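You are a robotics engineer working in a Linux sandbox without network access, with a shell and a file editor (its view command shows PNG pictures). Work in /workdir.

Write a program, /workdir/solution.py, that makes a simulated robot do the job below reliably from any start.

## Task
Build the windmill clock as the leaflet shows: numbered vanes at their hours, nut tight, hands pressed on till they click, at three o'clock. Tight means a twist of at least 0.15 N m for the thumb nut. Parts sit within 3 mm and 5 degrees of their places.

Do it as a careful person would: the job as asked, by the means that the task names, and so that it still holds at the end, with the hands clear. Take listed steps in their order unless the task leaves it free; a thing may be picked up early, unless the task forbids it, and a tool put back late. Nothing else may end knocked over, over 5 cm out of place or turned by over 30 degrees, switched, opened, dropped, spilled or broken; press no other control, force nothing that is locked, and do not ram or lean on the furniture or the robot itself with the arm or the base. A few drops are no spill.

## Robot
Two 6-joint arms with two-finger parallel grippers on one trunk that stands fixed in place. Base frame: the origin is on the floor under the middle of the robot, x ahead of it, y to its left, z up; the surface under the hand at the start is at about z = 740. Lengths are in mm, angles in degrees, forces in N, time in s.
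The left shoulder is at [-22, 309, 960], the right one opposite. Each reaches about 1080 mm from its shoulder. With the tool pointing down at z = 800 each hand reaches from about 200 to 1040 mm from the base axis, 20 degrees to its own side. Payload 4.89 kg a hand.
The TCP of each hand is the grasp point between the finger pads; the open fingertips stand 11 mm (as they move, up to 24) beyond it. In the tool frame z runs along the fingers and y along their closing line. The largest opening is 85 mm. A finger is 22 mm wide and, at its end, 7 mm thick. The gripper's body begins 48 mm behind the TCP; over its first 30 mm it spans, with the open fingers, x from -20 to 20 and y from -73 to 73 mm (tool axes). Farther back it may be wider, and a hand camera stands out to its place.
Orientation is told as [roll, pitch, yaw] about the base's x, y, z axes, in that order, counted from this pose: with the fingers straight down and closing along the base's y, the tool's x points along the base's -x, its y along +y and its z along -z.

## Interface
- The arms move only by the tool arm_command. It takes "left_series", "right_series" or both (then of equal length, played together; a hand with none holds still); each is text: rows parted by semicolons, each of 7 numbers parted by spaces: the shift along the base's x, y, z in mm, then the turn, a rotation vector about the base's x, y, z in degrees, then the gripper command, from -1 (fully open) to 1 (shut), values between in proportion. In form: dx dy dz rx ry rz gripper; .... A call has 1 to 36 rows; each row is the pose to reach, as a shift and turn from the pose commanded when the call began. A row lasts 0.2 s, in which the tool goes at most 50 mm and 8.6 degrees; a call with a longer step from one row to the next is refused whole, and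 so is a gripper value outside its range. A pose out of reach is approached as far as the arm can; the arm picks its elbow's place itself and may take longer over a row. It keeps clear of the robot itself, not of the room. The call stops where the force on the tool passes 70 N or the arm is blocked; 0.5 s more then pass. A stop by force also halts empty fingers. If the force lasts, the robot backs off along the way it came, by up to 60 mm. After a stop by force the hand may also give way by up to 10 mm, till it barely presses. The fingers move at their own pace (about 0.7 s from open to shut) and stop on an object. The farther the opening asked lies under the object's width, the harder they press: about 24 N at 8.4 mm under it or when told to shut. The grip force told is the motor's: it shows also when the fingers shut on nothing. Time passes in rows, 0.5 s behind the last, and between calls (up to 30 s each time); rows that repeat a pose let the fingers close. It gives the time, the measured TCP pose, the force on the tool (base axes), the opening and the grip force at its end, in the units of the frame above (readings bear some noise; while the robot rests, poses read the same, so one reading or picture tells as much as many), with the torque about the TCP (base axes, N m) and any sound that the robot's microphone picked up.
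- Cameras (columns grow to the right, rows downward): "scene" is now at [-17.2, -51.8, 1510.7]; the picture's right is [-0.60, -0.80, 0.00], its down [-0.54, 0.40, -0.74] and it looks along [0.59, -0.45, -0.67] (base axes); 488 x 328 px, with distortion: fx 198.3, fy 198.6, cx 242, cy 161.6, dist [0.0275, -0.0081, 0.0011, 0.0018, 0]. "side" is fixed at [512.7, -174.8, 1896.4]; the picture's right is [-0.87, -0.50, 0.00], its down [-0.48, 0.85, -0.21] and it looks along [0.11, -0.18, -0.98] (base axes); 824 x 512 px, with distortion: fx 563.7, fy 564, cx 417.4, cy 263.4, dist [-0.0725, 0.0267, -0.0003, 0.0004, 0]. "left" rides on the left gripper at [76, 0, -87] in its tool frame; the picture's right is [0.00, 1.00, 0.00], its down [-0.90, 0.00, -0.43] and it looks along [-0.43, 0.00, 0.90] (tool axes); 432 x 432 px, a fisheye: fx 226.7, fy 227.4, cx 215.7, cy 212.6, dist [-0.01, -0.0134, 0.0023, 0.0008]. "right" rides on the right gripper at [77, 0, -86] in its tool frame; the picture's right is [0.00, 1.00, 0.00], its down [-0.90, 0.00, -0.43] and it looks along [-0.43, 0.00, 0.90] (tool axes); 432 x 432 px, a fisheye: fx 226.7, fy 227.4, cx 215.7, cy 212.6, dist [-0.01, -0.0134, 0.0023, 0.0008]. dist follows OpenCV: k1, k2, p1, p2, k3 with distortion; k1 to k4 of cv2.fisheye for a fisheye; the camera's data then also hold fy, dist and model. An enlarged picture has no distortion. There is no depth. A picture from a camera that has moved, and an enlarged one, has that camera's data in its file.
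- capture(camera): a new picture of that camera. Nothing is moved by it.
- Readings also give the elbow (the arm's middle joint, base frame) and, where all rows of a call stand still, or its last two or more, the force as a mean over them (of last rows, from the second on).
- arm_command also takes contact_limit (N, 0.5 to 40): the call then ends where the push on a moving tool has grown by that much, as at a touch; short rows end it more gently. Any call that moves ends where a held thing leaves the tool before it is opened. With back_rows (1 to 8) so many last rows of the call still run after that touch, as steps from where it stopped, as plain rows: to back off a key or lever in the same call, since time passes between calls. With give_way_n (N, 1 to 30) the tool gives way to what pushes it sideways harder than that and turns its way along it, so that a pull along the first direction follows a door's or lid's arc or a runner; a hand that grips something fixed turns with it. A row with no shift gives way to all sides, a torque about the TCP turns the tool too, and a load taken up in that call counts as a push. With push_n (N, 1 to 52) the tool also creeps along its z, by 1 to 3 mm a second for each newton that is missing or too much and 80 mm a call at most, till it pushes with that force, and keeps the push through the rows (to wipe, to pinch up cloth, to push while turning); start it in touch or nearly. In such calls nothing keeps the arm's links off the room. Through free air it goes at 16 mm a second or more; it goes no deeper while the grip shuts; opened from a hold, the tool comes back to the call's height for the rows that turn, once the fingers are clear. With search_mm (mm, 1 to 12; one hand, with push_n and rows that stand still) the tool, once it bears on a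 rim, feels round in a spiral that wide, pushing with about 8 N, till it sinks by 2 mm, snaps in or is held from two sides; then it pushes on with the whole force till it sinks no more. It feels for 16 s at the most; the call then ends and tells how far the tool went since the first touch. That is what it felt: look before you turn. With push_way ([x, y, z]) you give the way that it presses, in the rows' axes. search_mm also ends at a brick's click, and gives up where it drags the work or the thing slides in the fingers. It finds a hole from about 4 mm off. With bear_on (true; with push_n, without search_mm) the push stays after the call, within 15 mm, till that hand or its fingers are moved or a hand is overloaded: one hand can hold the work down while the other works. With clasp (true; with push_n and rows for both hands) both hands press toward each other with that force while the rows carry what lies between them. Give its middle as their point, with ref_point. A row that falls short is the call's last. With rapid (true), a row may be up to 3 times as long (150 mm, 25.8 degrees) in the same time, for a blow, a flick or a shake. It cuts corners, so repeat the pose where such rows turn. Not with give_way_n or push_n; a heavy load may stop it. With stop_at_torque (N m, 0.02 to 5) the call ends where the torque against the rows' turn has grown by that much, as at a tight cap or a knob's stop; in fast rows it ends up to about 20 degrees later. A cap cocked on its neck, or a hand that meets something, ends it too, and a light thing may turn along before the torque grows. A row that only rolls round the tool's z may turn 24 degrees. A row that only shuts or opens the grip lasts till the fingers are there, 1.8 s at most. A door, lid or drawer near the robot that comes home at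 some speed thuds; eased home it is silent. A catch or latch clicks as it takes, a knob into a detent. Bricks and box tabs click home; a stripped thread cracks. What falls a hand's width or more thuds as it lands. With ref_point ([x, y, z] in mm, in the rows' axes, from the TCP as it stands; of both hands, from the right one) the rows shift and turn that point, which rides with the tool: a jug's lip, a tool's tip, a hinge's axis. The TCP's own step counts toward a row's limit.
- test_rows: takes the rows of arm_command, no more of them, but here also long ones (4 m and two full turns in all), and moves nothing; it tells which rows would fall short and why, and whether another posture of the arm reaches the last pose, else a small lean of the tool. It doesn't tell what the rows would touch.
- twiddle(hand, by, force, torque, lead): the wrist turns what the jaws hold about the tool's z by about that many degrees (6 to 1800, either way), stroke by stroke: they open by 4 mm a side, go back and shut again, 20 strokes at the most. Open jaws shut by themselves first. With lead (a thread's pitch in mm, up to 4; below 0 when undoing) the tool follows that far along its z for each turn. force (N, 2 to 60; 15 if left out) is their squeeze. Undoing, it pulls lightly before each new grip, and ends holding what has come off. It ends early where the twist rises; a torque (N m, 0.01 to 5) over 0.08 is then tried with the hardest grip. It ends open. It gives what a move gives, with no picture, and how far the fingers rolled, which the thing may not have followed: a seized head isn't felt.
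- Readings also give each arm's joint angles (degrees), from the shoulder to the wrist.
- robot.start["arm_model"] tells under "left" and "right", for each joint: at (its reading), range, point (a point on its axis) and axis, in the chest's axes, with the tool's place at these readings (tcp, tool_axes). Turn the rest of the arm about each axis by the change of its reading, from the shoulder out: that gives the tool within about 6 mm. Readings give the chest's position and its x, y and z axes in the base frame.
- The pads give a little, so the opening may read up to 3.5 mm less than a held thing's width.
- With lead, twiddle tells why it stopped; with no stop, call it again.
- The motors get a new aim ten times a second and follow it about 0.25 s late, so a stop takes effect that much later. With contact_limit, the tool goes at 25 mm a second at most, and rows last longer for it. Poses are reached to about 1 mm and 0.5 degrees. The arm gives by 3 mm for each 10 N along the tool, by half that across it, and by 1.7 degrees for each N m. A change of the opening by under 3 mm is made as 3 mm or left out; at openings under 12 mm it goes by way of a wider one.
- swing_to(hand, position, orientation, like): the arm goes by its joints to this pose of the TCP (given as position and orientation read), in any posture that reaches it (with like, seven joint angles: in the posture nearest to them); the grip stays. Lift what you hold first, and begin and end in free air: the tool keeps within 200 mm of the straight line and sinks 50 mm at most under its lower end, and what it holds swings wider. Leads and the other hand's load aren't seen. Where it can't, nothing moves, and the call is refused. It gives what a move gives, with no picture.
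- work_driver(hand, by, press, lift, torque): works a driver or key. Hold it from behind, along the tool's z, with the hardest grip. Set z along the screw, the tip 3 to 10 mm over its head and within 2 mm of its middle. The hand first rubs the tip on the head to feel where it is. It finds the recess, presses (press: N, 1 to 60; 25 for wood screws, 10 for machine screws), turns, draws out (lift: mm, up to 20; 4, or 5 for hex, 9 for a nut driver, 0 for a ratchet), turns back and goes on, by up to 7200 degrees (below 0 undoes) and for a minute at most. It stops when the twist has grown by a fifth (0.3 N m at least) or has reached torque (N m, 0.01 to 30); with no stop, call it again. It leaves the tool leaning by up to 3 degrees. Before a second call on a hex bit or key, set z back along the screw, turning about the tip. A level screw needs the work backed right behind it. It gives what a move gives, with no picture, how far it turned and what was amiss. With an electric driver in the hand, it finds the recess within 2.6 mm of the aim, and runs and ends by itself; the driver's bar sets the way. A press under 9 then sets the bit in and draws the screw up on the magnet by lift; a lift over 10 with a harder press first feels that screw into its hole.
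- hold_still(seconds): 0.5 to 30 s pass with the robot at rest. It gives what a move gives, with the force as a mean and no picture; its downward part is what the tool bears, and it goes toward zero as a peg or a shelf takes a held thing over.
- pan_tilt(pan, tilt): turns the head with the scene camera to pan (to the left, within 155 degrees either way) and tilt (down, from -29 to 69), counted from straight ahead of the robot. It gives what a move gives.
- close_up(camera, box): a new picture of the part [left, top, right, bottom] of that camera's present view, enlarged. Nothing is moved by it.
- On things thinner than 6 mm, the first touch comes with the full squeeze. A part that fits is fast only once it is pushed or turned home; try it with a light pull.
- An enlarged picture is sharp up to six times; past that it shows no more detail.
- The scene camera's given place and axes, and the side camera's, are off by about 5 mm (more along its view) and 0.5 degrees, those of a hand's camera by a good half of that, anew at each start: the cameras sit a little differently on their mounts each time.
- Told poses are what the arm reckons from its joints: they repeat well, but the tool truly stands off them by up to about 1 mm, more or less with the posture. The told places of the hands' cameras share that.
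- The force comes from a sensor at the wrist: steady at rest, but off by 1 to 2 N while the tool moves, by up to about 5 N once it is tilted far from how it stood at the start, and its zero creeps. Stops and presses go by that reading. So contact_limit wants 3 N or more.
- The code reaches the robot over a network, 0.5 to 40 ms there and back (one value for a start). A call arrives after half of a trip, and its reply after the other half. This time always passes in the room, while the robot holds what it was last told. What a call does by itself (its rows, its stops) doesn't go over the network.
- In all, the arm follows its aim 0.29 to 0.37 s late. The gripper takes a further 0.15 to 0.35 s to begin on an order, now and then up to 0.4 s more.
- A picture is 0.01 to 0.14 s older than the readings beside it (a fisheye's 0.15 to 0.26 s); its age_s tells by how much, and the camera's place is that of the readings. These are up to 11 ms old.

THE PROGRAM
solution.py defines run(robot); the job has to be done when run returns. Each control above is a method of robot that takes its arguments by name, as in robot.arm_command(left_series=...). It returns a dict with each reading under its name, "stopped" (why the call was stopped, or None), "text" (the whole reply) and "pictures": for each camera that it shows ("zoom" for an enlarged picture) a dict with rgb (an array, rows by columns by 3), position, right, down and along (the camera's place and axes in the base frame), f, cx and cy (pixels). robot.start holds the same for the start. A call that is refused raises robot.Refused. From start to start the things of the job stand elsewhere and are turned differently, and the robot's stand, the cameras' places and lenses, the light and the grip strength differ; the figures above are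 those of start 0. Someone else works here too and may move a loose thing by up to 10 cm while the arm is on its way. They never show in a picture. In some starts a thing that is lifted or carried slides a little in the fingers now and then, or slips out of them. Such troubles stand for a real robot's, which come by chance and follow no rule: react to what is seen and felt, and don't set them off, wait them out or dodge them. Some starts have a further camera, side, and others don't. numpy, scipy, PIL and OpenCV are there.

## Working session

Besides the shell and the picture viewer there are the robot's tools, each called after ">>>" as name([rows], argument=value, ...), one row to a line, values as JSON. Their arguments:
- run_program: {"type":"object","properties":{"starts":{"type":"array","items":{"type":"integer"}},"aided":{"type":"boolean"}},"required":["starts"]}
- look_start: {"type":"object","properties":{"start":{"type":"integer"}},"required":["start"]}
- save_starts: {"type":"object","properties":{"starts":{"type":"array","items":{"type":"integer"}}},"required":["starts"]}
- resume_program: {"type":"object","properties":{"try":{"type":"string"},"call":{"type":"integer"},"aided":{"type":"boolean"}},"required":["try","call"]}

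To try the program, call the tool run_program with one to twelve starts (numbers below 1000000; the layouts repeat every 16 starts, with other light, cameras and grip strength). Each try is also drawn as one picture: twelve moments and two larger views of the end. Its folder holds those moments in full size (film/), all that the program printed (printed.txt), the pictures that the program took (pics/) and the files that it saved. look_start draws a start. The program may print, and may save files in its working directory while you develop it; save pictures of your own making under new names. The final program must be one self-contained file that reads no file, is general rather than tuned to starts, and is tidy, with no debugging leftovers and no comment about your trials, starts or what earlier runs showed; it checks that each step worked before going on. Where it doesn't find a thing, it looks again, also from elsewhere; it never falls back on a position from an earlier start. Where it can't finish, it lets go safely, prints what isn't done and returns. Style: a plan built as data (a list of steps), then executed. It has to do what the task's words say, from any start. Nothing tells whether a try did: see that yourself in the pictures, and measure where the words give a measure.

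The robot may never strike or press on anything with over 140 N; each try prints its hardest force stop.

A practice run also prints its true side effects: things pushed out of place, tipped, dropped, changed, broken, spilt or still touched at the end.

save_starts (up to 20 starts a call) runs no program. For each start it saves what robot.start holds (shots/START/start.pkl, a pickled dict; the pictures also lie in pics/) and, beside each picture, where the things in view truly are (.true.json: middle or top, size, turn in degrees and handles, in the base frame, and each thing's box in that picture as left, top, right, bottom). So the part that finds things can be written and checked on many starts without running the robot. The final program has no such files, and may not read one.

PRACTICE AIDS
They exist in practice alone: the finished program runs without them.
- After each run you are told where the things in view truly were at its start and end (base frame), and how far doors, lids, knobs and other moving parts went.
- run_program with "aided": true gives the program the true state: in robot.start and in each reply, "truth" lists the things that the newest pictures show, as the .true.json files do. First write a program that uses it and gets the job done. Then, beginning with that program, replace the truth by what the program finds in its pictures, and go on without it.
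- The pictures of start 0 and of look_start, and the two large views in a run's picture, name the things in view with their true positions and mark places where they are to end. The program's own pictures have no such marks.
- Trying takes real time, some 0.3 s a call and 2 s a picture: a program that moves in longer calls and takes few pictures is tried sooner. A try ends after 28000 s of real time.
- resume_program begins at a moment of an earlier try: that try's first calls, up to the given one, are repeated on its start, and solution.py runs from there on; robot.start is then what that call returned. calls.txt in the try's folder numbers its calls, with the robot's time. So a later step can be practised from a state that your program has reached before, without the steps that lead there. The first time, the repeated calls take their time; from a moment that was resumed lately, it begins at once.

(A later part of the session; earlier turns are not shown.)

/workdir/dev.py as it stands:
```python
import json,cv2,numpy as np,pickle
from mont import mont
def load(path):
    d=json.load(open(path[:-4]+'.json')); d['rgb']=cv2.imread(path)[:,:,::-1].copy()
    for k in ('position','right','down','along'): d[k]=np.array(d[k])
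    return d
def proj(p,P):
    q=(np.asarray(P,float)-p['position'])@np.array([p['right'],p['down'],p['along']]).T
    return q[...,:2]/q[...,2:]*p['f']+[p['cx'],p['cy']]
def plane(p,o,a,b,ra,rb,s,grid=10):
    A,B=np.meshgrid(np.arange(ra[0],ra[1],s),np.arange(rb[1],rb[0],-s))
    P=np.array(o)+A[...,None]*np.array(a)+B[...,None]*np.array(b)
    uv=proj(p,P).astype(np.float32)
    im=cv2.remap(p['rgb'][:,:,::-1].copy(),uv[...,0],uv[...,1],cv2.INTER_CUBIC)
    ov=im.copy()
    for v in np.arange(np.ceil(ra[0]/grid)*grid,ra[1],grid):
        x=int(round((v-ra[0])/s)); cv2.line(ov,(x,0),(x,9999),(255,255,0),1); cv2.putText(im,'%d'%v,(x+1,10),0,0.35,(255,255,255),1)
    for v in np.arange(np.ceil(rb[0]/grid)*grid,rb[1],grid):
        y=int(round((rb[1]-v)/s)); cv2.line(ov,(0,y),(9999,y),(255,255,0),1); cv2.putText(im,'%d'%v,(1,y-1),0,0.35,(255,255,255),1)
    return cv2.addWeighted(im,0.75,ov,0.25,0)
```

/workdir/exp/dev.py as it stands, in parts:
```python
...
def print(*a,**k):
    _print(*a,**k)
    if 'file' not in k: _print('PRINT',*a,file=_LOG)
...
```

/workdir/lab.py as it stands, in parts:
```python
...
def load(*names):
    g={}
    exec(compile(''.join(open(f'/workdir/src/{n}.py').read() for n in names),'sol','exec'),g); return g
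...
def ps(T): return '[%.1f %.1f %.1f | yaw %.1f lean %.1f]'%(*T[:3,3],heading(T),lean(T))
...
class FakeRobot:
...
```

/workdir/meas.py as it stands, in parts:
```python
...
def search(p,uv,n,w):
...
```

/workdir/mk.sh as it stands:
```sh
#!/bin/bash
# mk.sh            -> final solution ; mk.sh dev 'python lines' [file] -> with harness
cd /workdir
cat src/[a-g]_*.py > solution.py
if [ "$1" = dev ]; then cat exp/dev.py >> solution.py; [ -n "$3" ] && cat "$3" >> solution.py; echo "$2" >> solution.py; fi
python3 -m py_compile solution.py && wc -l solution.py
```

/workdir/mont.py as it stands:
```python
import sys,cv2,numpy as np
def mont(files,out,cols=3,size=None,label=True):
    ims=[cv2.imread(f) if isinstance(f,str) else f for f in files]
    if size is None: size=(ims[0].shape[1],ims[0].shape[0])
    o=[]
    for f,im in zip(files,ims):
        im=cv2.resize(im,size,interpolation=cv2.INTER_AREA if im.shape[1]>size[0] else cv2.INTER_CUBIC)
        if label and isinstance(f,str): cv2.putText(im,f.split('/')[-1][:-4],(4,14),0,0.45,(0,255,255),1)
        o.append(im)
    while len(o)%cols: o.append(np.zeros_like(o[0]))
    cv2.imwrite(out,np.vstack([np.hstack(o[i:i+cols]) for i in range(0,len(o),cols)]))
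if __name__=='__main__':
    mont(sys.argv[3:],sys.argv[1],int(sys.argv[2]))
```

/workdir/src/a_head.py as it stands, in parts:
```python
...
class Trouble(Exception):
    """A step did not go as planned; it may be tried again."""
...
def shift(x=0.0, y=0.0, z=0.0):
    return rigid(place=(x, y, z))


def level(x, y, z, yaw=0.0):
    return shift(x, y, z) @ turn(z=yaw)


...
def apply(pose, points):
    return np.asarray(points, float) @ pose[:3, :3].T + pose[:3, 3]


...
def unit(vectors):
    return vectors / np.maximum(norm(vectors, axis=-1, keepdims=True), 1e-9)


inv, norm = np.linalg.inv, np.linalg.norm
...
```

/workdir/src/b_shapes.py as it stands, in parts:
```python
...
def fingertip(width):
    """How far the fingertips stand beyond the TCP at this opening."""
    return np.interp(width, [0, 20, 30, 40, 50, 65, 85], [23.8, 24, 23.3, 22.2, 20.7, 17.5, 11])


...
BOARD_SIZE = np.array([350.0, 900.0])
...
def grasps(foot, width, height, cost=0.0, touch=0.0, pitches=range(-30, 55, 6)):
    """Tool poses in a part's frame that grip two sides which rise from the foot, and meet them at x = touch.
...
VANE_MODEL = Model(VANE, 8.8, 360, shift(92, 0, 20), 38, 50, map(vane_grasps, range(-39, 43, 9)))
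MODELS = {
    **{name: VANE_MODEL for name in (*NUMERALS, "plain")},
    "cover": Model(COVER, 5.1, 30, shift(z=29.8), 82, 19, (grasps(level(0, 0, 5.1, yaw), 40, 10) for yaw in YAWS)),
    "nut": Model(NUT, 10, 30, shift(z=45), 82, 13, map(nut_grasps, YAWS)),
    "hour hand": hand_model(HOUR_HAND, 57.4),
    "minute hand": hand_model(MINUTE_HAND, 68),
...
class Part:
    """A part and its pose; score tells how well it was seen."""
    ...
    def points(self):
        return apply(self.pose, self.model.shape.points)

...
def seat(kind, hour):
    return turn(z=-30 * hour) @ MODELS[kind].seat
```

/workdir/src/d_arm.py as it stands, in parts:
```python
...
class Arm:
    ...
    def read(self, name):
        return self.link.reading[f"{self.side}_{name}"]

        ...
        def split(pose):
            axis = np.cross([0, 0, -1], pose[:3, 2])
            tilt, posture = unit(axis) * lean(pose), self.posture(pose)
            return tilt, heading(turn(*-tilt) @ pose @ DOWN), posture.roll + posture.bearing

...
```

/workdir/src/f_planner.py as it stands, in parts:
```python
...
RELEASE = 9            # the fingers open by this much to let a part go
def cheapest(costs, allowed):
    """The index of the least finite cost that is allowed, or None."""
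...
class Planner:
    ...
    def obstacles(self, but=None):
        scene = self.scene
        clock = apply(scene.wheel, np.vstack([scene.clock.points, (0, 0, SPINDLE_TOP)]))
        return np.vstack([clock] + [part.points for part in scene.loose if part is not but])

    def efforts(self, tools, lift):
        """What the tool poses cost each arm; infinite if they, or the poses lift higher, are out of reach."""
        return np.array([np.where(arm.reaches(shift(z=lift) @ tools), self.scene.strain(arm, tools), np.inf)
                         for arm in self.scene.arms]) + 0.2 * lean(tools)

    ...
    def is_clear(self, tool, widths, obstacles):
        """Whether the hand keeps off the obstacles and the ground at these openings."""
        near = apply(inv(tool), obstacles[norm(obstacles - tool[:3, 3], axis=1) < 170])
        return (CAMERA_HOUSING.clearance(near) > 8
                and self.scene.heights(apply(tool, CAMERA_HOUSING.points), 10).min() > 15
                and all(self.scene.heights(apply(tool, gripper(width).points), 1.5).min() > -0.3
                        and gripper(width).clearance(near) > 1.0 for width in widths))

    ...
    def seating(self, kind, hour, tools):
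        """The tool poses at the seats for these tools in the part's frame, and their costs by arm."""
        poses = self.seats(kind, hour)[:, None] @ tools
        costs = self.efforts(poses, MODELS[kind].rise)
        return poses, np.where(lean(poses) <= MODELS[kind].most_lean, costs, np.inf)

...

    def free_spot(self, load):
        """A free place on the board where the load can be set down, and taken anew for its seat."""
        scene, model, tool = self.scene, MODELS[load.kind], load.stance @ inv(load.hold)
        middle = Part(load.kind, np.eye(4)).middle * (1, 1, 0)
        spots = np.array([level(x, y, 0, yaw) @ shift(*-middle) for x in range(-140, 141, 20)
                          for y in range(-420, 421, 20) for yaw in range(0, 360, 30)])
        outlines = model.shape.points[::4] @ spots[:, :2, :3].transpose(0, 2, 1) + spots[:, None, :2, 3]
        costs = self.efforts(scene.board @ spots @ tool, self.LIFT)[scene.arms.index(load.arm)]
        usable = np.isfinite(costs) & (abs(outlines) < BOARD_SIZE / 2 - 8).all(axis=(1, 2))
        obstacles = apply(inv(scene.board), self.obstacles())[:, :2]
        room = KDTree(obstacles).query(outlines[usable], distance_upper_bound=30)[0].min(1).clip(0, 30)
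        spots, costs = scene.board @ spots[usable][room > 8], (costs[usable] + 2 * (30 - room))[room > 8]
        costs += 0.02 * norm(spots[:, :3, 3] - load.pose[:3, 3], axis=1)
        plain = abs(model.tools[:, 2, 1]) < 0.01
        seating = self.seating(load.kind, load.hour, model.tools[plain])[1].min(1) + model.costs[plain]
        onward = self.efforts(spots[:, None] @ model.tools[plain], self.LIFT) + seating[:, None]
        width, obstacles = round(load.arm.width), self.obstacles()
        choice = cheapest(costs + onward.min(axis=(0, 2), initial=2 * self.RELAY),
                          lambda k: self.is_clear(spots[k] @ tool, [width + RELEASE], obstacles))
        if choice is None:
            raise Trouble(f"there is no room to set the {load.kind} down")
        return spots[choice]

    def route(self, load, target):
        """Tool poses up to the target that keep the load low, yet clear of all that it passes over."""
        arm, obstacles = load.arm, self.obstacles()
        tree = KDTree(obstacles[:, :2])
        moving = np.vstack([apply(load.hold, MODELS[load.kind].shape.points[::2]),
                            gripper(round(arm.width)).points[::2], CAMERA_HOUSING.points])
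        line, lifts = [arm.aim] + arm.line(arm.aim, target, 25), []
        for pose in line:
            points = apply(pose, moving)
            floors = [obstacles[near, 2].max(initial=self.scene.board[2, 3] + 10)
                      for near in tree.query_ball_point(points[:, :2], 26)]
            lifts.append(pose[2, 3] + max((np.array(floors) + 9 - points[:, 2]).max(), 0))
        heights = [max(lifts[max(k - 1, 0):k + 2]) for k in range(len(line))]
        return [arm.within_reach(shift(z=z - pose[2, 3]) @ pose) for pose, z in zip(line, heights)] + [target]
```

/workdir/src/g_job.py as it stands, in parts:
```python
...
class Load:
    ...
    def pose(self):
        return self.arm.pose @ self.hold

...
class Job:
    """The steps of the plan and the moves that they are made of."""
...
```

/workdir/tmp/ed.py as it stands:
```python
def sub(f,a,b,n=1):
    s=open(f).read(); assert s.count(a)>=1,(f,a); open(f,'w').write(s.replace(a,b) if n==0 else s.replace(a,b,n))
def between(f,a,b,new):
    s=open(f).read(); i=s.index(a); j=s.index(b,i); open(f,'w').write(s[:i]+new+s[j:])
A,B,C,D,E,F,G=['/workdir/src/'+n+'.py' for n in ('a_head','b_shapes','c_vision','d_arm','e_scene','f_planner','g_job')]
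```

```bash
cd /workdir && cat > tmp/p3.py <<'E'
from lab import *
L=pickle.load(open('tmp/layouts.pkl','rb'))
for n in (1,13,14,7):
    parts,wheel,board=L[n]
    J=Job(FakeRobot(n)); S=J.scene; S.wheel,S.board=wheel,board; P=J.planner
    if n in(13,14): S.wheel=shift(*(40 if n==13 else 17)*unit((S.arms[0].base-S.wheel[:3,3])*(1,1,0)))@S.wheel
    S.mounted+= [('plain',h) for h in range(1,11)]
    m=VANE_MODEL; puts,c=P.seating('plain',11,m.tools); c=c[:,0]+m.costs; obst=P.obstacles()
    print(n); k=0
    for flat in np.argsort(c,axis=None)[:400]:
        a,g=np.unravel_index(flat,c.shape)
        ok=P.is_clear(puts[0,g],[m.grasps[g].width+RELEASE],obst)
        if ok or k==0:
            T=m.tools[g]; print('  ',S.arms[a].side,'%.0f'%c[a,g],'grasp cost %.0f'%m.costs[g],ps(T@shift(z=fingertip(m.grasps[g].width))),ok); k+=1
        if k>4: break
E
python3 < tmp/p3.py
```

```text
1
   left 8 grasp cost 6 [6.0 -0.0 3.8 | yaw -0.0 lean 12.0] False
   left 26 grasp cost 19 [15.0 0.0 8.0 | yaw -0.0 lean 36.0] True
   left 28 grasp cost 21 [24.0 0.0 8.0 | yaw -0.0 lean 36.0] True
   left 30 grasp cost 23 [33.0 -0.0 7.9 | yaw -0.0 lean 36.0] True
   left 31 grasp cost 23 [24.0 0.0 8.9 | yaw -0.0 lean 42.0] True
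13
   left 8 grasp cost 6 [6.0 0.0 3.8 | yaw 180.0 lean 12.0] False
   left 26 grasp cost 19 [15.0 0.0 8.0 | yaw -0.0 lean 36.0] True
   left 28 grasp cost 21 [24.0 0.0 8.0 | yaw -0.0 lean 36.0] True
   left 30 grasp cost 23 [33.0 -0.0 7.9 | yaw -0.0 lean 36.0] True
   left 31 grasp cost 23 [24.0 0.0 8.9 | yaw -0.0 lean 42.0] True
14
   right 17 grasp cost 15 [-30.0 0.0 3.8 | yaw 180.0 lean 12.0] False
   left 26 grasp cost 19 [15.0 0.0 8.0 | yaw -0.0 lean 36.0] True
   left 28 grasp cost 21 [24.0 0.0 8.0 | yaw -0.0 lean 36.0] True
   left 30 grasp cost 23 [33.0 -0.0 7.9 | yaw -0.0 lean 36.0] True
   left 31 grasp cost 23 [24.0 0.0 8.9 | yaw -0.0 lean 42.0] True
7
   left 8 grasp cost 6 [6.0 -0.0 3.8 | yaw -0.0 lean 12.0] False
   left 26 grasp cost 19 [15.0 0.0 8.0 | yaw -0.0 lean 36.0] True
   left 28 grasp cost 21 [24.0 0.0 8.0 | yaw -0.0 lean 36.0] True
   left 31 grasp cost 23 [33.0 -0.0 7.9 | yaw -0.0 lean 36.0] True
   left 31 grasp cost 23 [24.0 0.0 8.9 | yaw -0.0 lean 42.0] True
```

```bash
cd /workdir && python3 - <<'E'
exec(open('/workdir/tmp/ed.py').read())
between(F,'''    def free_spot(self, load):''','''    def route(''','''    def onward(self, kind, hour, spots):
        """What it costs at best to take a part from each of these spots to its seat."""
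        model, obstacles = MODELS[kind], self.obstacles()
        puts, costs = self.seating(kind, hour, model.tools)
        best = np.full(len(spots), 2 * self.RELAY)
        for a, by_seat in enumerate(costs + model.costs):
            seats, least = by_seat.argmin(0), by_seat.min(0)
            usable = (g for g in np.argsort(least) if least[g] < self.RELAY
                      and self.is_clear(puts[seats[g], g], [model.grasps[g].width + RELEASE], obstacles))
            for g in itertools.islice(usable, 12):
                best = np.minimum(best, least[g] + self.efforts(spots @ model.tools[g], self.LIFT)[a])
        return best

    def free_spot(self, load):
        """A free place on the board where the load can be set down, and taken anew for its seat."""
        scene, model, tool = self.scene, MODELS[load.kind], load.stance @ inv(load.hold)
        middle = Part(load.kind, np.eye(4)).middle * (1, 1, 0)
        spots = np.array([level(x, y, 0, yaw) @ shift(*-middle) for x in range(-140, 141, 20)
                          for y in range(-420, 421, 20) for yaw in range(0, 360, 30)])
        outlines = model.shape.points[::4] @ spots[:, :2, :3].transpose(0, 2, 1) + spots[:, None, :2, 3]
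        costs = self.efforts(scene.board @ spots @ tool, self.LIFT)[scene.arms.index(load.arm)]
        usable = np.isfinite(costs) & (abs(outlines) < BOARD_SIZE / 2 - 8).all(axis=(1, 2))
        width, obstacles = round(load.arm.width), self.obstacles()
        tree = KDTree(apply(inv(scene.board), obstacles)[:, :2])
        room = tree.query(outlines[usable], distance_upper_bound=30)[0].min(1).clip(0, 30)
        spots, costs = scene.board @ spots[usable][room > 8], (costs[usable] + 2 * (30 - room))[room > 8]
        costs += sum(0.02 * norm(spots[:, :3, 3] - pose[:3, 3], axis=1) for pose in (load.pose, scene.wheel))
        choice = cheapest(costs + self.onward(load.kind, load.hour, spots),
                          lambda k: self.is_clear(spots[k] @ tool, [width + RELEASE], obstacles))
        if choice is None:
            raise Trouble(f"there is no room to set the {load.kind} down")
        return spots[choice]

''')
E
cat > tmp/p1s.sh <<'E'
python3 < tmp/p1.py 2>&1 | python3 -c "
import sys,re
for l in sys.stdin:
    s=l.strip()
    items=re.split(r' \| (?=[a-zA-Z]+[0-9]+:|draw)',s)
    print(items[0][:140]); print('     ','\n      '.join(i for i in items[1:] if 'RELAY' in i or 'RAKE' in i or 'NONE' in i or re.search(r'p(3[0-9]|4[0-9]|5[0-9])',i)))
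"
E
time bash tmp/p1s.sh
```

```text
1 [834.6 -14.3 748.7 | yaw 0.4 lean 0.0] 1.4s III3:l x-21 p6 c11
      pla11:l x24 p6 c4 RELAY[40.0 340.0 0.0 | yaw 30.0 lean 0.0] 0.5s l p36 True
      nut12:r x0 p30 c9 RELAY[-40.0 -320.0 0.0 | yaw 90.0 lean 0.0] 0.5s r p0 True
10 [650.2 -459.6 749.9 | yaw -45.7 lean 0.0] 1.2s III3:r x15 p0 c0
      pla11:r x-39 p12 c17 RELAY[0.1 220.0 0.0 | yaw 0.0 lean 0.0] 0.3s r p0 True
      nut12:r x0 p30 c9 RELAY[-60.0 -260.0 0.0 | yaw 60.0 lean 0.0] 0.5s r p0 True
2 [785.2 35.2 749.4 | yaw 0.1 lean 0.0] 0.8s III3:l x15 p0 c0
      pla11:l x-12 p22 c53 RELAY[100.0 260.0 0.0 | yaw -120.0 lean 0.0] 0.4s l p0 True
5 [834.3 34.2 749.4 | yaw -0.0 lean 0.0] 0.6s III3:l x15 p6 c2
      pla1:r x15 p36 c19
6 [835.3 -14.5 749.9 | yaw -0.2 lean 0.0] 0.5s III3:l x-12 p6 c38
      plain11:RAKE left [1017.3 471.7 767.4 | yaw 45.0 lean 42.0] [-49. -49.   0.]
7 [835.9 -15.0 748.7 | yaw -0.1 lean 0.0] 0.9s III3:l x-12 p6 c38
      pla11:l x15 p18 c5 RELAY[-60.0 260.0 0.0 | yaw 30.0 lean 0.0] 0.5s l p36 True
9 [834.6 35.1 749.6 | yaw 0.1 lean 0.0] 0.9s III3:l x15 p6 c2
      pla1:r x15 p36 c19
      pla11:l x15 p6 c2 RELAY[-40.0 200.0 0.0 | yaw 180.0 lean 0.0] 0.3s l p6 True
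0 [651.0 -460.8 749.8 | yaw -45.4 lean 0.0] 0.8s III3:r x15 p0 c0
      pla11:r x-12 p40 c69 RELAY[40.0 280.0 0.0 | yaw -30.0 lean 0.0] 0.3s r p0 True
13 [884.6 35.1 749.6 | yaw 0.1 lean 0.0] 0.9s draw 38 [-96.1 -52.9 30.0 | yaw 118.8 lean 0.0]
      pla1:r x15 p36 c19
      pla11:l x15 p12 c4 RELAY[-80.0 360.0 -0.0 | yaw -150.0 lean 0.0] 0.4s l p36 True
14 [884.6 -14.9 749.6 | yaw 0.1 lean 0.0] 1.3s draw 15 [-98.5 -48.3 30.0 | yaw 116.1 lean 0.0]
      III3:l x15 p0 c0 RELAY[-100.0 140.0 0.0 | yaw 180.0 lean 0.0] 0.3s r p0 True
      pla1:r x15 p36 c19
      pla10:l x6 p0 c2 RELAY[-19.9 200.0 0.0 | yaw -0.0 lean 0.0] 0.4s r p36 True
      pla11:l x15 p12 c4 RELAY[-60.0 260.0 0.0 | yaw 30.0 lean 0.0] 0.3s l p36 True
real	0m10.205s
user	0m10.109s
sys	0m0.148s
```

```bash
cd /workdir && ./mk.sh dev '' && nproc
```

```text
1731 solution.py
2
```

>>> run_program(starts=[1,6,10,13,14,7,0,5])

```text
start 1: the program ran to its end; ended at 620 s after 401 calls; force stops 0; side effects: none; picture: runs/032_start1/film.png
truly, at the start (base frame, mm): plain vane middle [750.0, -230.0, 753.0], turned -90.0 degrees; plain vane middle [750.0, 200.0, 753.0], turned -90.0 degrees; number three vane middle [910.0, 266.0, 754.0], turned 90.0 degrees; plain vane middle [750.0, -362.0, 753.0], turned -90.0 degrees; plain vane middle [750.0, 266.0, 753.0], turned 90.0 degrees; number six vane middle [750.0, -296.0, 754.0], turned 90.0 degrees; plain vane middle [721.0, 425.0, 753.0], turned -110.0 degrees; plain vane middle [910.0, 200.0, 753.0], turned -90.0 degrees; number nine vane middle [750.0, 332.0, 754.0], turned -90.0 degrees; plain vane middle [910.0, 332.0, 753.0], turned -90.0 degrees; plain vane middle [888.0, 433.0, 753.0], turned 113.0 degrees; hub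 cover middle [939.0, -259.0, 757.0], turned 12.0 degrees; thumb nut middle [783.0, -476.0, 750.0], turned -110.0 degrees; hour hand middle [888.0, -365.0, 754.0], turned 0.0 degrees; minute hand middle [905.0, -420.0, 754.0], turned -90.0 degrees
truly, at the end (base frame, mm): plain vane middle [911.0, -60.0, 773.0], turned -120.0 degrees; plain vane middle [785.0, -94.0, 773.0], turned 150.0 degrees; number three vane middle [831.0, -106.0, 774.0], turned 180.0 degrees; plain vane middle [899.0, -78.0, 785.0], turned 140.0 degrees; plain vane middle [752.0, 32.0, 773.0], turned 60.0 degrees; number six vane middle [739.0, -14.0, 774.0], turned 90.0 degrees; plain vane middle [878.0, 65.0, 773.0], turned -30.0 degrees; plain vane middle [752.0, -60.0, 773.0], turned 120.0 degrees; number nine vane middle [832.0, 78.0, 774.0], turned -1.0 degrees; plain vane middle [786.0, 66.0, 773.0], turned 30.0 degrees; plain vane middle [912.0, 31.0, 773.0], turned -60.0 degrees; hub cover middle [832.0, -14.0, 792.0], turned 87.0 degrees; thumb nut middle [783.0, -476.0, 750.0], turned -110.0 degrees; hour hand middle [888.0, -365.0, 754.0], turned 0.0 degrees; minute hand middle [905.0, -420.0, 754.0], turned -90.0 degrees
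set cover (cover at 12): the cover does not sit on its place
set cover (cover at 12): the cover does not sit on its place
set cover (cover at 12): the cover does not sit on its place
set cover (cover at 12): the cover does not sit on its place
set cover (cover at 12): the cover does not sit on its place
set cover (cover at 12): the cover does not sit on its place
set cover (cover at 12): the cover does not sit on its place
reached step 14 of 20 calls 401 t 620.2 real 1105

start 6: the program ran to its end; ended at 1513 s after 963 calls; force stops 0; side effects: none; picture: runs/032_start6/film.png
truly, at the start (base frame, mm): plain vane middle [704.0, -195.0, 753.0], turned -91.0 degrees; plain vane middle [750.0, 200.0, 753.0], turned -90.0 degrees; number three vane middle [910.0, 266.0, 754.0], turned 90.0 degrees; plain vane middle [750.0, -362.0, 753.0], turned -90.0 degrees; plain vane middle [750.0, 266.0, 753.0], turned 90.0 degrees; number six vane middle [750.0, -296.0, 754.0], turned 90.0 degrees; plain vane middle [757.0, 455.0, 751.0], turned -151.0 degrees; plain vane middle [910.0, 200.0, 753.0], turned -90.0 degrees; number nine vane middle [750.0, 332.0, 754.0], turned -90.0 degrees; plain vane middle [910.0, 332.0, 753.0], turned -90.0 degrees; plain vane middle [995.0, 450.0, 751.0], turned -123.0 degrees; hub cover middle [920.0, -265.0, 757.0], turned -90.0 degrees; thumb nut middle [769.0, -446.0, 754.0], turned 103.0 degrees; hour hand middle [888.0, -365.0, 754.0], turned 0.0 degrees; minute hand middle [901.0, -473.0, 745.0], turned -88.0 degrees; clock frame middle [852.0, -15.0, 787.0], turned -90.0 degrees
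truly, at the end (base frame, mm): plain vane middle [913.0, -64.0, 773.0], turned -120.0 degrees; plain vane middle [787.0, -97.0, 773.0], turned 150.0 degrees; number three vane middle [832.0, -110.0, 774.0], turned 180.0 degrees; plain vane middle [879.0, -98.0, 773.0], turned -150.0 degrees; plain vane middle [753.0, -63.0, 773.0], turned 120.0 degrees; number six vane middle [741.0, -17.0, 774.0], turned 90.0 degrees; plain vane middle [753.0, 29.0, 773.0], turned 60.0 degrees; plain vane middle [880.0, 62.0, 773.0], turned -30.0 degrees; number nine vane middle [834.0, 74.0, 774.0], turned 0.0 degrees; plain vane middle [787.0, 62.0, 773.0], turned 30.0 degrees; plain vane middle [914.0, 28.0, 773.0], turned -60.0 degrees; hub cover middle [833.0, -18.0, 786.0], turned -85.0 degrees; thumb nut middle [833.0, -18.0, 799.0], turned 70.0 degrees; hour hand middle [833.0, -50.0, 811.0], turned -90.0 degrees; minute hand middle [901.0, -474.0, 745.0], turned -88.0 degrees
The nut is tight: it bore 0.29 N m.
press hand (minute hand at 12): no minute hand is to be seen
press hand (minute hand at 12): no minute hand is to be seen
press hand (minute hand at 12): no minute hand is to be seen
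press hand (minute hand at 12): no minute hand is to be seen
press hand (minute hand at 12): no minute hand is to be seen
press hand (minute hand at 12): no minute hand is to be seen
press hand (minute hand at 12): no minute hand is to be seen
reached step 18 of 20 calls 963 t 1513.1 real 2654

start 10: the program ran to its end; ended at 774 s after 470 calls; force stops 0; side effects: none; picture: runs/032_start10/film.png
truly, at the start (base frame, mm): plain vane middle [439.0, -551.0, 753.0], turned -135.0 degrees; plain vane middle [743.0, -247.0, 753.0], turned -135.0 degrees; number three vane middle [902.0, -314.0, 754.0], turned 45.0 degrees; plain vane middle [345.0, -645.0, 753.0], turned -135.0 degrees; plain vane middle [789.0, -201.0, 753.0], turned 45.0 degrees; number six vane middle [392.0, -598.0, 754.0], turned 45.0 degrees; plain vane middle [895.0, -58.0, 752.0], turned 64.0 degrees; plain vane middle [856.0, -360.0, 753.0], turned -135.0 degrees; number nine vane middle [836.0, -154.0, 754.0], turned -135.0 degrees; plain vane middle [949.0, -267.0, 753.0], turned -135.0 degrees; plain vane middle [974.0, -144.0, 753.0], turned -40.0 degrees; hub cover middle [534.0, -696.0, 757.0], turned -135.0 degrees; thumb nut middle [251.0, -702.0, 752.0], turned -14.0 degrees; hour hand middle [440.0, -744.0, 754.0], turned -45.0 degrees; minute hand middle [415.0, -781.0, 754.0], turned 45.0 degrees
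truly, at the end (base frame, mm): plain vane middle [672.0, -548.0, 773.0], turned -165.0 degrees; plain vane middle [559.0, -484.0, 773.0], turned 105.0 degrees; number three vane middle [583.0, -525.0, 774.0], turned 135.0 degrees; plain vane middle [671.0, -371.0, 773.0], turned -15.0 degrees; plain vane middle [559.0, -436.0, 773.0], turned 75.0 degrees; number six vane middle [582.0, -395.0, 774.0], turned 45.0 degrees; plain vane middle [737.0, -435.0, 773.0], turned -75.0 degrees; plain vane middle [624.0, -549.0, 773.0], turned 166.0 degrees; number nine vane middle [713.0, -394.0, 774.0], turned -45.0 degrees; plain vane middle [623.0, -371.0, 773.0], turned 15.0 degrees; plain vane middle [737.0, -483.0, 773.0], turned -104.0 degrees; hub cover middle [648.0, -460.0, 786.0], turned -111.0 degrees; thumb nut middle [648.0, -460.0, 799.0], turned 26.0 degrees; hour hand middle [625.0, -483.0, 811.0], turned -134.0 degrees; minute hand middle [683.0, -495.0, 822.0], turned -134.0 degrees; clock frame middle [660.0, -472.0, 787.0], turned -135.0 degrees
The nut is tight: it bore 0.26 N m.
reached step 20 of 20 calls 470 t 773.7 real 1668

start 13: the program ran to its end; ended at 782 s after 474 calls; force stops 0; side effects: none; picture: runs/032_start13/film.png
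truly, at the start (base frame, mm): plain vane middle [800.0, -180.0, 753.0], turned -90.0 degrees; plain vane middle [800.0, 250.0, 753.0], turned -90.0 degrees; number three vane middle [960.0, 316.0, 754.0], turned 90.0 degrees; plain vane middle [800.0, -312.0, 753.0], turned -90.0 degrees; plain vane middle [800.0, 316.0, 753.0], turned 90.0 degrees; number six vane middle [800.0, -246.0, 754.0], turned 90.0 degrees; plain vane middle [786.0, 482.0, 753.0], turned -87.0 degrees; plain vane middle [960.0, 250.0, 753.0], turned -90.0 degrees; number nine vane middle [800.0, 382.0, 754.0], turned -90.0 degrees; plain vane middle [960.0, 382.0, 753.0], turned -90.0 degrees; plain vane middle [960.0, 448.0, 753.0], turned 90.0 degrees; hub cover middle [959.0, -215.0, 757.0], turned -89.0 degrees; thumb nut middle [812.0, -401.0, 754.0], turned 47.0 degrees; hour hand middle [938.0, -315.0, 754.0], turned 0.0 degrees; minute hand middle [965.0, -434.0, 754.0], turned 151.0 degrees
truly, at the end (base frame, mm): plain vane middle [894.0, -63.0, 773.0], turned -151.0 degrees; plain vane middle [929.0, -30.0, 773.0], turned -121.0 degrees; number three vane middle [848.0, -75.0, 774.0], turned 179.0 degrees; plain vane middle [802.0, -61.0, 773.0], turned 149.0 degrees; plain vane middle [769.0, -27.0, 773.0], turned 119.0 degrees; number six vane middle [758.0, 20.0, 774.0], turned 89.0 degrees; plain vane middle [930.0, 62.0, 773.0], turned -61.0 degrees; plain vane middle [897.0, 97.0, 773.0], turned -31.0 degrees; number nine vane middle [851.0, 110.0, 774.0], turned -1.0 degrees; plain vane middle [805.0, 98.0, 773.0], turned 29.0 degrees; plain vane middle [770.0, 65.0, 773.0], turned 59.0 degrees; hub cover middle [850.0, 18.0, 786.0], turned -98.0 degrees; thumb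 nut middle [850.0, 18.0, 799.0], turned 39.0 degrees; hour hand middle [849.0, -15.0, 811.0], turned -91.0 degrees; minute hand middle [899.0, 15.0, 822.0], turned -93.0 degrees; door middle [100.0, -622.0, 999.0], turned to 0.0 degrees (shut 0.0, open 100.0)
truly, parts that move: door turns from 0 (shut) to 100 (open) degrees: 0 at the start, 0 to 0 on the way, 0 at the end
set vane (plain at 8): the fingers did not get hold of the plain
The nut is tight: it bore 0.26 N m.
reached step 20 of 20 calls 474 t 781.5 real 1854

start 14: the program ran to its end; ended at 821 s after 486 calls; force stops 0; side effects: none; picture: runs/032_start14/film.png
truly, at the start (base frame, mm): plain vane middle [800.0, -230.0, 753.0], turned -90.0 degrees; plain vane middle [800.0, 200.0, 753.0], turned -90.0 degrees; number three vane middle [960.0, 266.0, 754.0], turned 90.0 degrees; plain vane middle [800.0, -362.0, 753.0], turned -90.0 degrees; plain vane middle [800.0, 266.0, 753.0], turned 90.0 degrees; number six vane middle [800.0, -296.0, 754.0], turned 90.0 degrees; plain vane middle [788.0, 443.0, 752.0], turned 122.0 degrees; plain vane middle [960.0, 200.0, 753.0], turned -90.0 degrees; number nine vane middle [800.0, 332.0, 754.0], turned -90.0 degrees; plain vane middle [960.0, 332.0, 753.0], turned -90.0 degrees; plain vane middle [959.0, 438.0, 753.0], turned 105.0 degrees; hub cover middle [970.0, -265.0, 757.0], turned -90.0 degrees; thumb nut middle [789.0, -451.0, 754.0], turned -30.0 degrees; hour hand middle [938.0, -365.0, 754.0], turned 0.0 degrees; minute hand middle [884.0, -417.0, 754.0], turned 94.0 degrees; clock frame middle [902.0, -15.0, 787.0], turned -90.0 degrees
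truly, at the end (base frame, mm): plain vane middle [913.0, -100.0, 773.0], turned -151.0 degrees; plain vane middle [947.0, -67.0, 773.0], turned -121.0 degrees; number three vane middle [866.0, -112.0, 774.0], turned 179.0 degrees; plain vane middle [821.0, -98.0, 773.0], turned 149.0 degrees; plain vane middle [787.0, -64.0, 773.0], turned 119.0 degrees; number six vane middle [776.0, -18.0, 774.0], turned 89.0 degrees; plain vane middle [916.0, 60.0, 773.0], turned -31.0 degrees; plain vane middle [949.0, 25.0, 773.0], turned -61.0 degrees; number nine vane middle [870.0, 72.0, 774.0], turned -1.0 degrees; plain vane middle [823.0, 61.0, 773.0], turned 29.0 degrees; plain vane middle [789.0, 28.0, 773.0], turned 59.0 degrees; hub cover middle [868.0, -19.0, 786.0], turned -81.0 degrees; thumb nut middle [868.0, -20.0, 799.0], turned -52.0 degrees; hour hand middle [868.0, -52.0, 811.0], turned -90.0 degrees; minute hand middle [918.0, -20.0, 822.0], turned -91.0 degrees
The nut is tight: it bore 0.29 N m.
reached step 20 of 20 calls 486 t 821.3 real 2022

start 7: the program ran to its end; ended at 792 s after 459 calls; force stops 0; side effects: none; picture: runs/032_start7/film.png
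truly, at the start (base frame, mm): plain vane middle [750.0, -230.0, 753.0], turned -90.0 degrees; plain vane middle [750.0, 200.0, 753.0], turned -90.0 degrees; number three vane middle [910.0, 266.0, 754.0], turned 90.0 degrees; plain vane middle [750.0, -362.0, 753.0], turned -90.0 degrees; plain vane middle [750.0, 266.0, 753.0], turned 90.0 degrees; number six vane middle [750.0, -296.0, 754.0], turned 90.0 degrees; plain vane middle [727.0, 458.0, 751.0], turned 139.0 degrees; plain vane middle [910.0, 200.0, 753.0], turned -90.0 degrees; number nine vane middle [750.0, 332.0, 754.0], turned -90.0 degrees; plain vane middle [910.0, 332.0, 753.0], turned -90.0 degrees; plain vane middle [922.0, 400.0, 753.0], turned 89.0 degrees; hub cover middle [931.0, -476.0, 755.0], turned 41.0 degrees; thumb nut middle [765.0, -495.0, 745.0], turned -94.0 degrees; hour hand middle [888.0, -365.0, 754.0], turned 0.0 degrees; minute hand middle [771.0, -425.0, 754.0], turned 83.0 degrees; clock frame middle [852.0, -15.0, 787.0], turned -90.0 degrees
truly, at the end (base frame, mm): plain vane middle [918.0, -67.0, 773.0], turned -121.0 degrees; plain vane middle [791.0, -97.0, 773.0], turned 149.0 degrees; number three vane middle [837.0, -110.0, 774.0], turned 178.0 degrees; plain vane middle [883.0, -99.0, 773.0], turned -152.0 degrees; plain vane middle [761.0, 29.0, 773.0], turned 58.0 degrees; number six vane middle [747.0, -16.0, 774.0], turned 89.0 degrees; plain vane middle [920.0, 25.0, 773.0], turned -62.0 degrees; plain vane middle [758.0, -63.0, 773.0], turned 119.0 degrees; number nine vane middle [842.0, 73.0, 774.0], turned -1.0 degrees; plain vane middle [795.0, 62.0, 773.0], turned 29.0 degrees; plain vane middle [887.0, 60.0, 773.0], turned -31.0 degrees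; hub cover middle [839.0, -19.0, 786.0], turned 54.0 degrees; thumb nut middle [839.0, -19.0, 799.0], turned -114.0 degrees; hour hand middle [838.0, -51.0, 811.0], turned -91.0 degrees; minute hand middle [889.0, -19.0, 822.0], turned -90.0 degrees
The nut is tight: it bore 0.30 N m.
reached step 20 of 20 calls 459 t 792.5 real 1740

start 0: the program ran to its end; ended at 819 s after 480 calls; force stops 0; side effects: none; picture: runs/032_start0/film.png
truly, at the start (base frame, mm): plain vane middle [439.0, -551.0, 753.0], turned -135.0 degrees; plain vane middle [743.0, -247.0, 753.0], turned -135.0 degrees; number three vane middle [902.0, -314.0, 754.0], turned 45.0 degrees; plain vane middle [345.0, -645.0, 753.0], turned -135.0 degrees; plain vane middle [789.0, -201.0, 753.0], turned 45.0 degrees; number six vane middle [392.0, -598.0, 754.0], turned 45.0 degrees; plain vane middle [934.0, -92.0, 753.0], turned 149.0 degrees; plain vane middle [856.0, -360.0, 753.0], turned -135.0 degrees; number nine vane middle [836.0, -154.0, 754.0], turned -135.0 degrees; plain vane middle [949.0, -267.0, 753.0], turned -135.0 degrees; plain vane middle [1027.0, -177.0, 749.0], turned -135.0 degrees; hub cover middle [562.0, -712.0, 757.0], turned 20.0 degrees; thumb nut middle [311.0, -713.0, 754.0], turned 162.0 degrees; hour hand middle [440.0, -744.0, 754.0], turned -45.0 degrees; minute hand middle [351.0, -794.0, 754.0], turned 93.0 degrees
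truly, at the end (base frame, mm): plain vane middle [678.0, -371.0, 773.0], turned -16.0 degrees; plain vane middle [629.0, -549.0, 773.0], turned 165.0 degrees; number three vane middle [588.0, -525.0, 774.0], turned 134.0 degrees; plain vane middle [564.0, -483.0, 773.0], turned 104.0 degrees; plain vane middle [565.0, -435.0, 773.0], turned 74.0 degrees; number six vane middle [589.0, -395.0, 774.0], turned 45.0 degrees; plain vane middle [743.0, -437.0, 773.0], turned -76.0 degrees; plain vane middle [677.0, -549.0, 773.0], turned -166.0 degrees; number nine vane middle [720.0, -395.0, 774.0], turned -45.0 degrees; plain vane middle [630.0, -370.0, 773.0], turned 14.0 degrees; plain vane middle [743.0, -484.0, 773.0], turned -105.0 degrees; hub cover middle [654.0, -459.0, 786.0], turned 14.0 degrees; thumb nut middle [653.0, -460.0, 799.0], turned 144.0 degrees; hour hand middle [631.0, -483.0, 811.0], turned -135.0 degrees; minute hand middle [688.0, -495.0, 822.0], turned -136.0 degrees; clock frame middle [665.0, -472.0, 787.0], turned -135.0 degrees
The nut is tight: it bore 0.24 N m.
reached step 20 of 20 calls 480 t 819.2 real 1744

start 5: the program ran to its end; ended at 890 s after 625 calls; force stops 0; side effects: none; picture: runs/032_start5/film.png
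truly, at the start (base frame, mm): plain vane middle [750.0, -180.0, 753.0], turned -90.0 degrees; plain vane middle [750.0, 250.0, 753.0], turned -90.0 degrees; number three vane middle [910.0, 316.0, 754.0], turned 90.0 degrees; plain vane middle [750.0, -312.0, 753.0], turned -90.0 degrees; plain vane middle [750.0, 316.0, 753.0], turned 90.0 degrees; number six vane middle [750.0, -246.0, 754.0], turned 90.0 degrees; plain vane middle [689.0, 483.0, 754.0], turned -6.0 degrees; plain vane middle [910.0, 250.0, 753.0], turned -90.0 degrees; number nine vane middle [750.0, 382.0, 754.0], turned -90.0 degrees; plain vane middle [910.0, 382.0, 753.0], turned -90.0 degrees; plain vane middle [910.0, 448.0, 753.0], turned 90.0 degrees; hub cover middle [920.0, -215.0, 757.0], turned -90.0 degrees; thumb nut middle [726.0, -386.0, 754.0], turned -176.0 degrees; hour hand middle [888.0, -315.0, 754.0], turned 0.0 degrees; minute hand middle [834.0, -452.0, 745.0], turned 108.0 degrees
truly, at the end (base frame, mm): plain vane middle [880.0, -44.0, 773.0], turned -150.0 degrees; plain vane middle [914.0, -10.0, 773.0], turned -120.0 degrees; number three vane middle [834.0, -56.0, 774.0], turned 180.0 degrees; plain vane middle [788.0, -43.0, 773.0], turned 150.0 degrees; plain vane middle [754.0, 82.0, 773.0], turned 60.0 degrees; number six vane middle [742.0, 37.0, 774.0], turned 90.0 degrees; plain vane middle [914.0, 82.0, 773.0], turned -60.0 degrees; plain vane middle [754.0, -10.0, 773.0], turned 120.0 degrees; number nine vane middle [834.0, 128.0, 774.0], turned 0.0 degrees; plain vane middle [788.0, 116.0, 773.0], turned 30.0 degrees; plain vane middle [881.0, 116.0, 773.0], turned -30.0 degrees; hub cover middle [834.0, 36.0, 786.0], turned -66.0 degrees;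 thumb nut middle [834.0, 36.0, 799.0], turned 161.0 degrees; hour hand middle [834.0, 4.0, 811.0], turned -90.0 degrees; minute hand middle [884.0, 37.0, 822.0], turned -89.0 degrees
The nut is tight: it bore 0.26 N m.
check clock: not on their seats: [('VI', 6)]
check clock: not on their seats: [('VI', 6)]
check clock: not on their seats: [('VI', 6)]
check clock: not on their seats: [('VI', 6)]
check clock: not on their seats: [('VI', 6)]
check clock: not on their seats: [('VI', 6)]
check clock: not on their seats: [('VI', 6)]
reached step 19 of 20 calls 625 t 890.4 real 1857
```

```bash
cd /workdir && grep -n "^STEP\|^PRINT\|STOP\|leant" runs/032_start1/log.txt | cut -c1-200 | head -50
```

```text
1:STEP 0 look round call 0
52:STEP 1 draw frame near call 54
53:STEP 2 set vane (III at 3) call 54
71:STEP 3 set vane (VI at 6) call 68
90:STEP 4 set vane (IX at 9) call 83
113:STEP 5 set vane (plain at 1) call 101
132:STEP 6 set vane (plain at 2) call 116
150:STEP 7 set vane (plain at 4) call 130
169:STEP 8 set vane (plain at 5) call 145
188:STEP 9 set vane (plain at 7) call 160
207:STEP 10 set vane (plain at 8) call 175
225:STEP 11 set vane (plain at 10) call 189
243:STEP 12 set vane (plain at 11) call 203
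254:#212 t342/560 arm_ l set_down<bring {'contact_limit': 4} (897.2 339.9 773.8) (0.0 -6.1 -149.5) w 42.3 F (0.4 -0.2 0.5) Mz 0.01  STOP stopped in row 9 (left hand): the force on the tool changed by 
274:STEP 13 check vanes call 228
295:STEP 14 set cover (cover at 12) call 247
323:#270 t423/737 arm_ r settle<set_cover {'contact_limit': 9} (836.1 -14.0 818.3) (0.9 0.3 -119.7) w 39.6 F (0.0 -0.7 1.5) Mz -0.01  STOP stopped in row 19 (right hand): the force on the tool changed
329:PRINT set cover (cover at 12): the cover does not sit on its place
348:#290 t453/804 arm_ r settle<set_cover {'contact_limit': 9} (835.4 -14.4 818.3) (0.7 0.0 -120.3) w 39.3 F (0.1 -0.7 1.8) Mz -0.01  STOP stopped in row 18 (right hand): the force on the tool changed
354:PRINT set cover (cover at 12): the cover does not sit on its place
373:#310 t482/861 arm_ r settle<set_cover {'contact_limit': 9} (834.7 -13.7 818.0) (0.7 0.2 -120.4) w 39.3 F (-0.2 -0.7 1.4) Mz -0.04  STOP stopped in row 18 (right hand): the force on the tool change
379:PRINT set cover (cover at 12): the cover does not sit on its place
398:#330 t514/924 arm_ r settle<set_cover {'contact_limit': 9} (834.4 -13.1 817.1) (0.8 0.0 -120.4) w 38.1 F (-0.2 -1.5 1.7) Mz -0.04  STOP stopped in row 19 (right hand): the force on the tool change
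404:PRINT set cover (cover at 12): the cover does not sit on its place
423:#350 t543/976 arm_ r settle<set_cover {'contact_limit': 9} (833.7 -13.6 817.8) (0.6 0.1 -120.3) w 38.1 F (-0.8 -0.6 2.4) Mz -0.03  STOP stopped in row 18 (right hand): the force on the tool change
429:PRINT set cover (cover at 12): the cover does not sit on its place
456:#376 t582/1045 arm_ r settle<set_cover {'contact_limit': 9} (832.8 -13.5 816.7) (0.6 -0.3 -120.4) w 39.6 F (0.0 -0.5 1.7) Mz -0.02  STOP stopped in row 19 (right hand): the force on the tool chang
462:PRINT set cover (cover at 12): the cover does not sit on its place
481:#396 t612/1094 arm_ r settle<set_cover {'contact_limit': 9} (832.1 -12.9 816.5) (0.9 0.1 -120.3) w 39.6 F (0.5 -0.6 2.4) Mz 0.0  STOP stopped in row 19 (right hand): the force on the tool changed 
487:PRINT set cover (cover at 12): the cover does not sit on its place
490:PRINT reached step 14 of 20 calls 401 t 620.2 real 1105
```

```bash
cd /workdir && grep -c leant runs/032*/log.txt; grep -h "text:" runs/032*/log.txt | cut -c1-160 | sort | uniq -c | sort -rn | head; grep "STOP" runs/032*/log.txt | grep -v "settle<\|set_down\|run_down" | cut -c1-250
```

```text
runs/032_start0/log.txt:0
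runs/032_start1/log.txt:0
runs/032_start10/log.txt:0
runs/032_start13/log.txt:0
runs/032_start14/log.txt:0
runs/032_start5/log.txt:0
runs/032_start6/log.txt:0
runs/032_start7/log.txt:0
      1    text: the right tool went since the first touch: [1.2, -3.1, 0.0]
      1    text: the right tool went since the first touch: [-1.4, -0.5, -17.0]
      1    text: the right tool went since the first touch: [-0.6, 0.3, -6.1]
runs/032_start0/log.txt:#226 t386/684 arm_ r rake<approach {'contact_limit': 8} (1023.2 -183.2 769.7) (-0.4 42.5 -135.6) w 0.0 F (0.3 0.3 2.2) Mz 0.02  STOP stopped in row 9 (right hand): the force on the tool changed by as much as was asked; the com
runs/032_start6/log.txt:#213 t340/572 arm_ l rake<approach {'contact_limit': 8} (998.1 453.9 768.5) (0.4 42.4 -134.5) w 0.0 F (-1.3 1.4 -0.3) Mz -0.16  STOP stopped in row 8 (left hand): the force on the tool changed by as much as was asked; the comm
runs/032_start6/log.txt:#226 t369/640 arm_ l rake<approach {'contact_limit': 8} (993.2 445.1 768.6) (0.1 42.5 -119.7) w 0.0 F (-0.7 2.6 2.9) Mz -0.14  STOP stopped in row 8 (left hand): the force on the tool changed by as much as was asked; the comma
```

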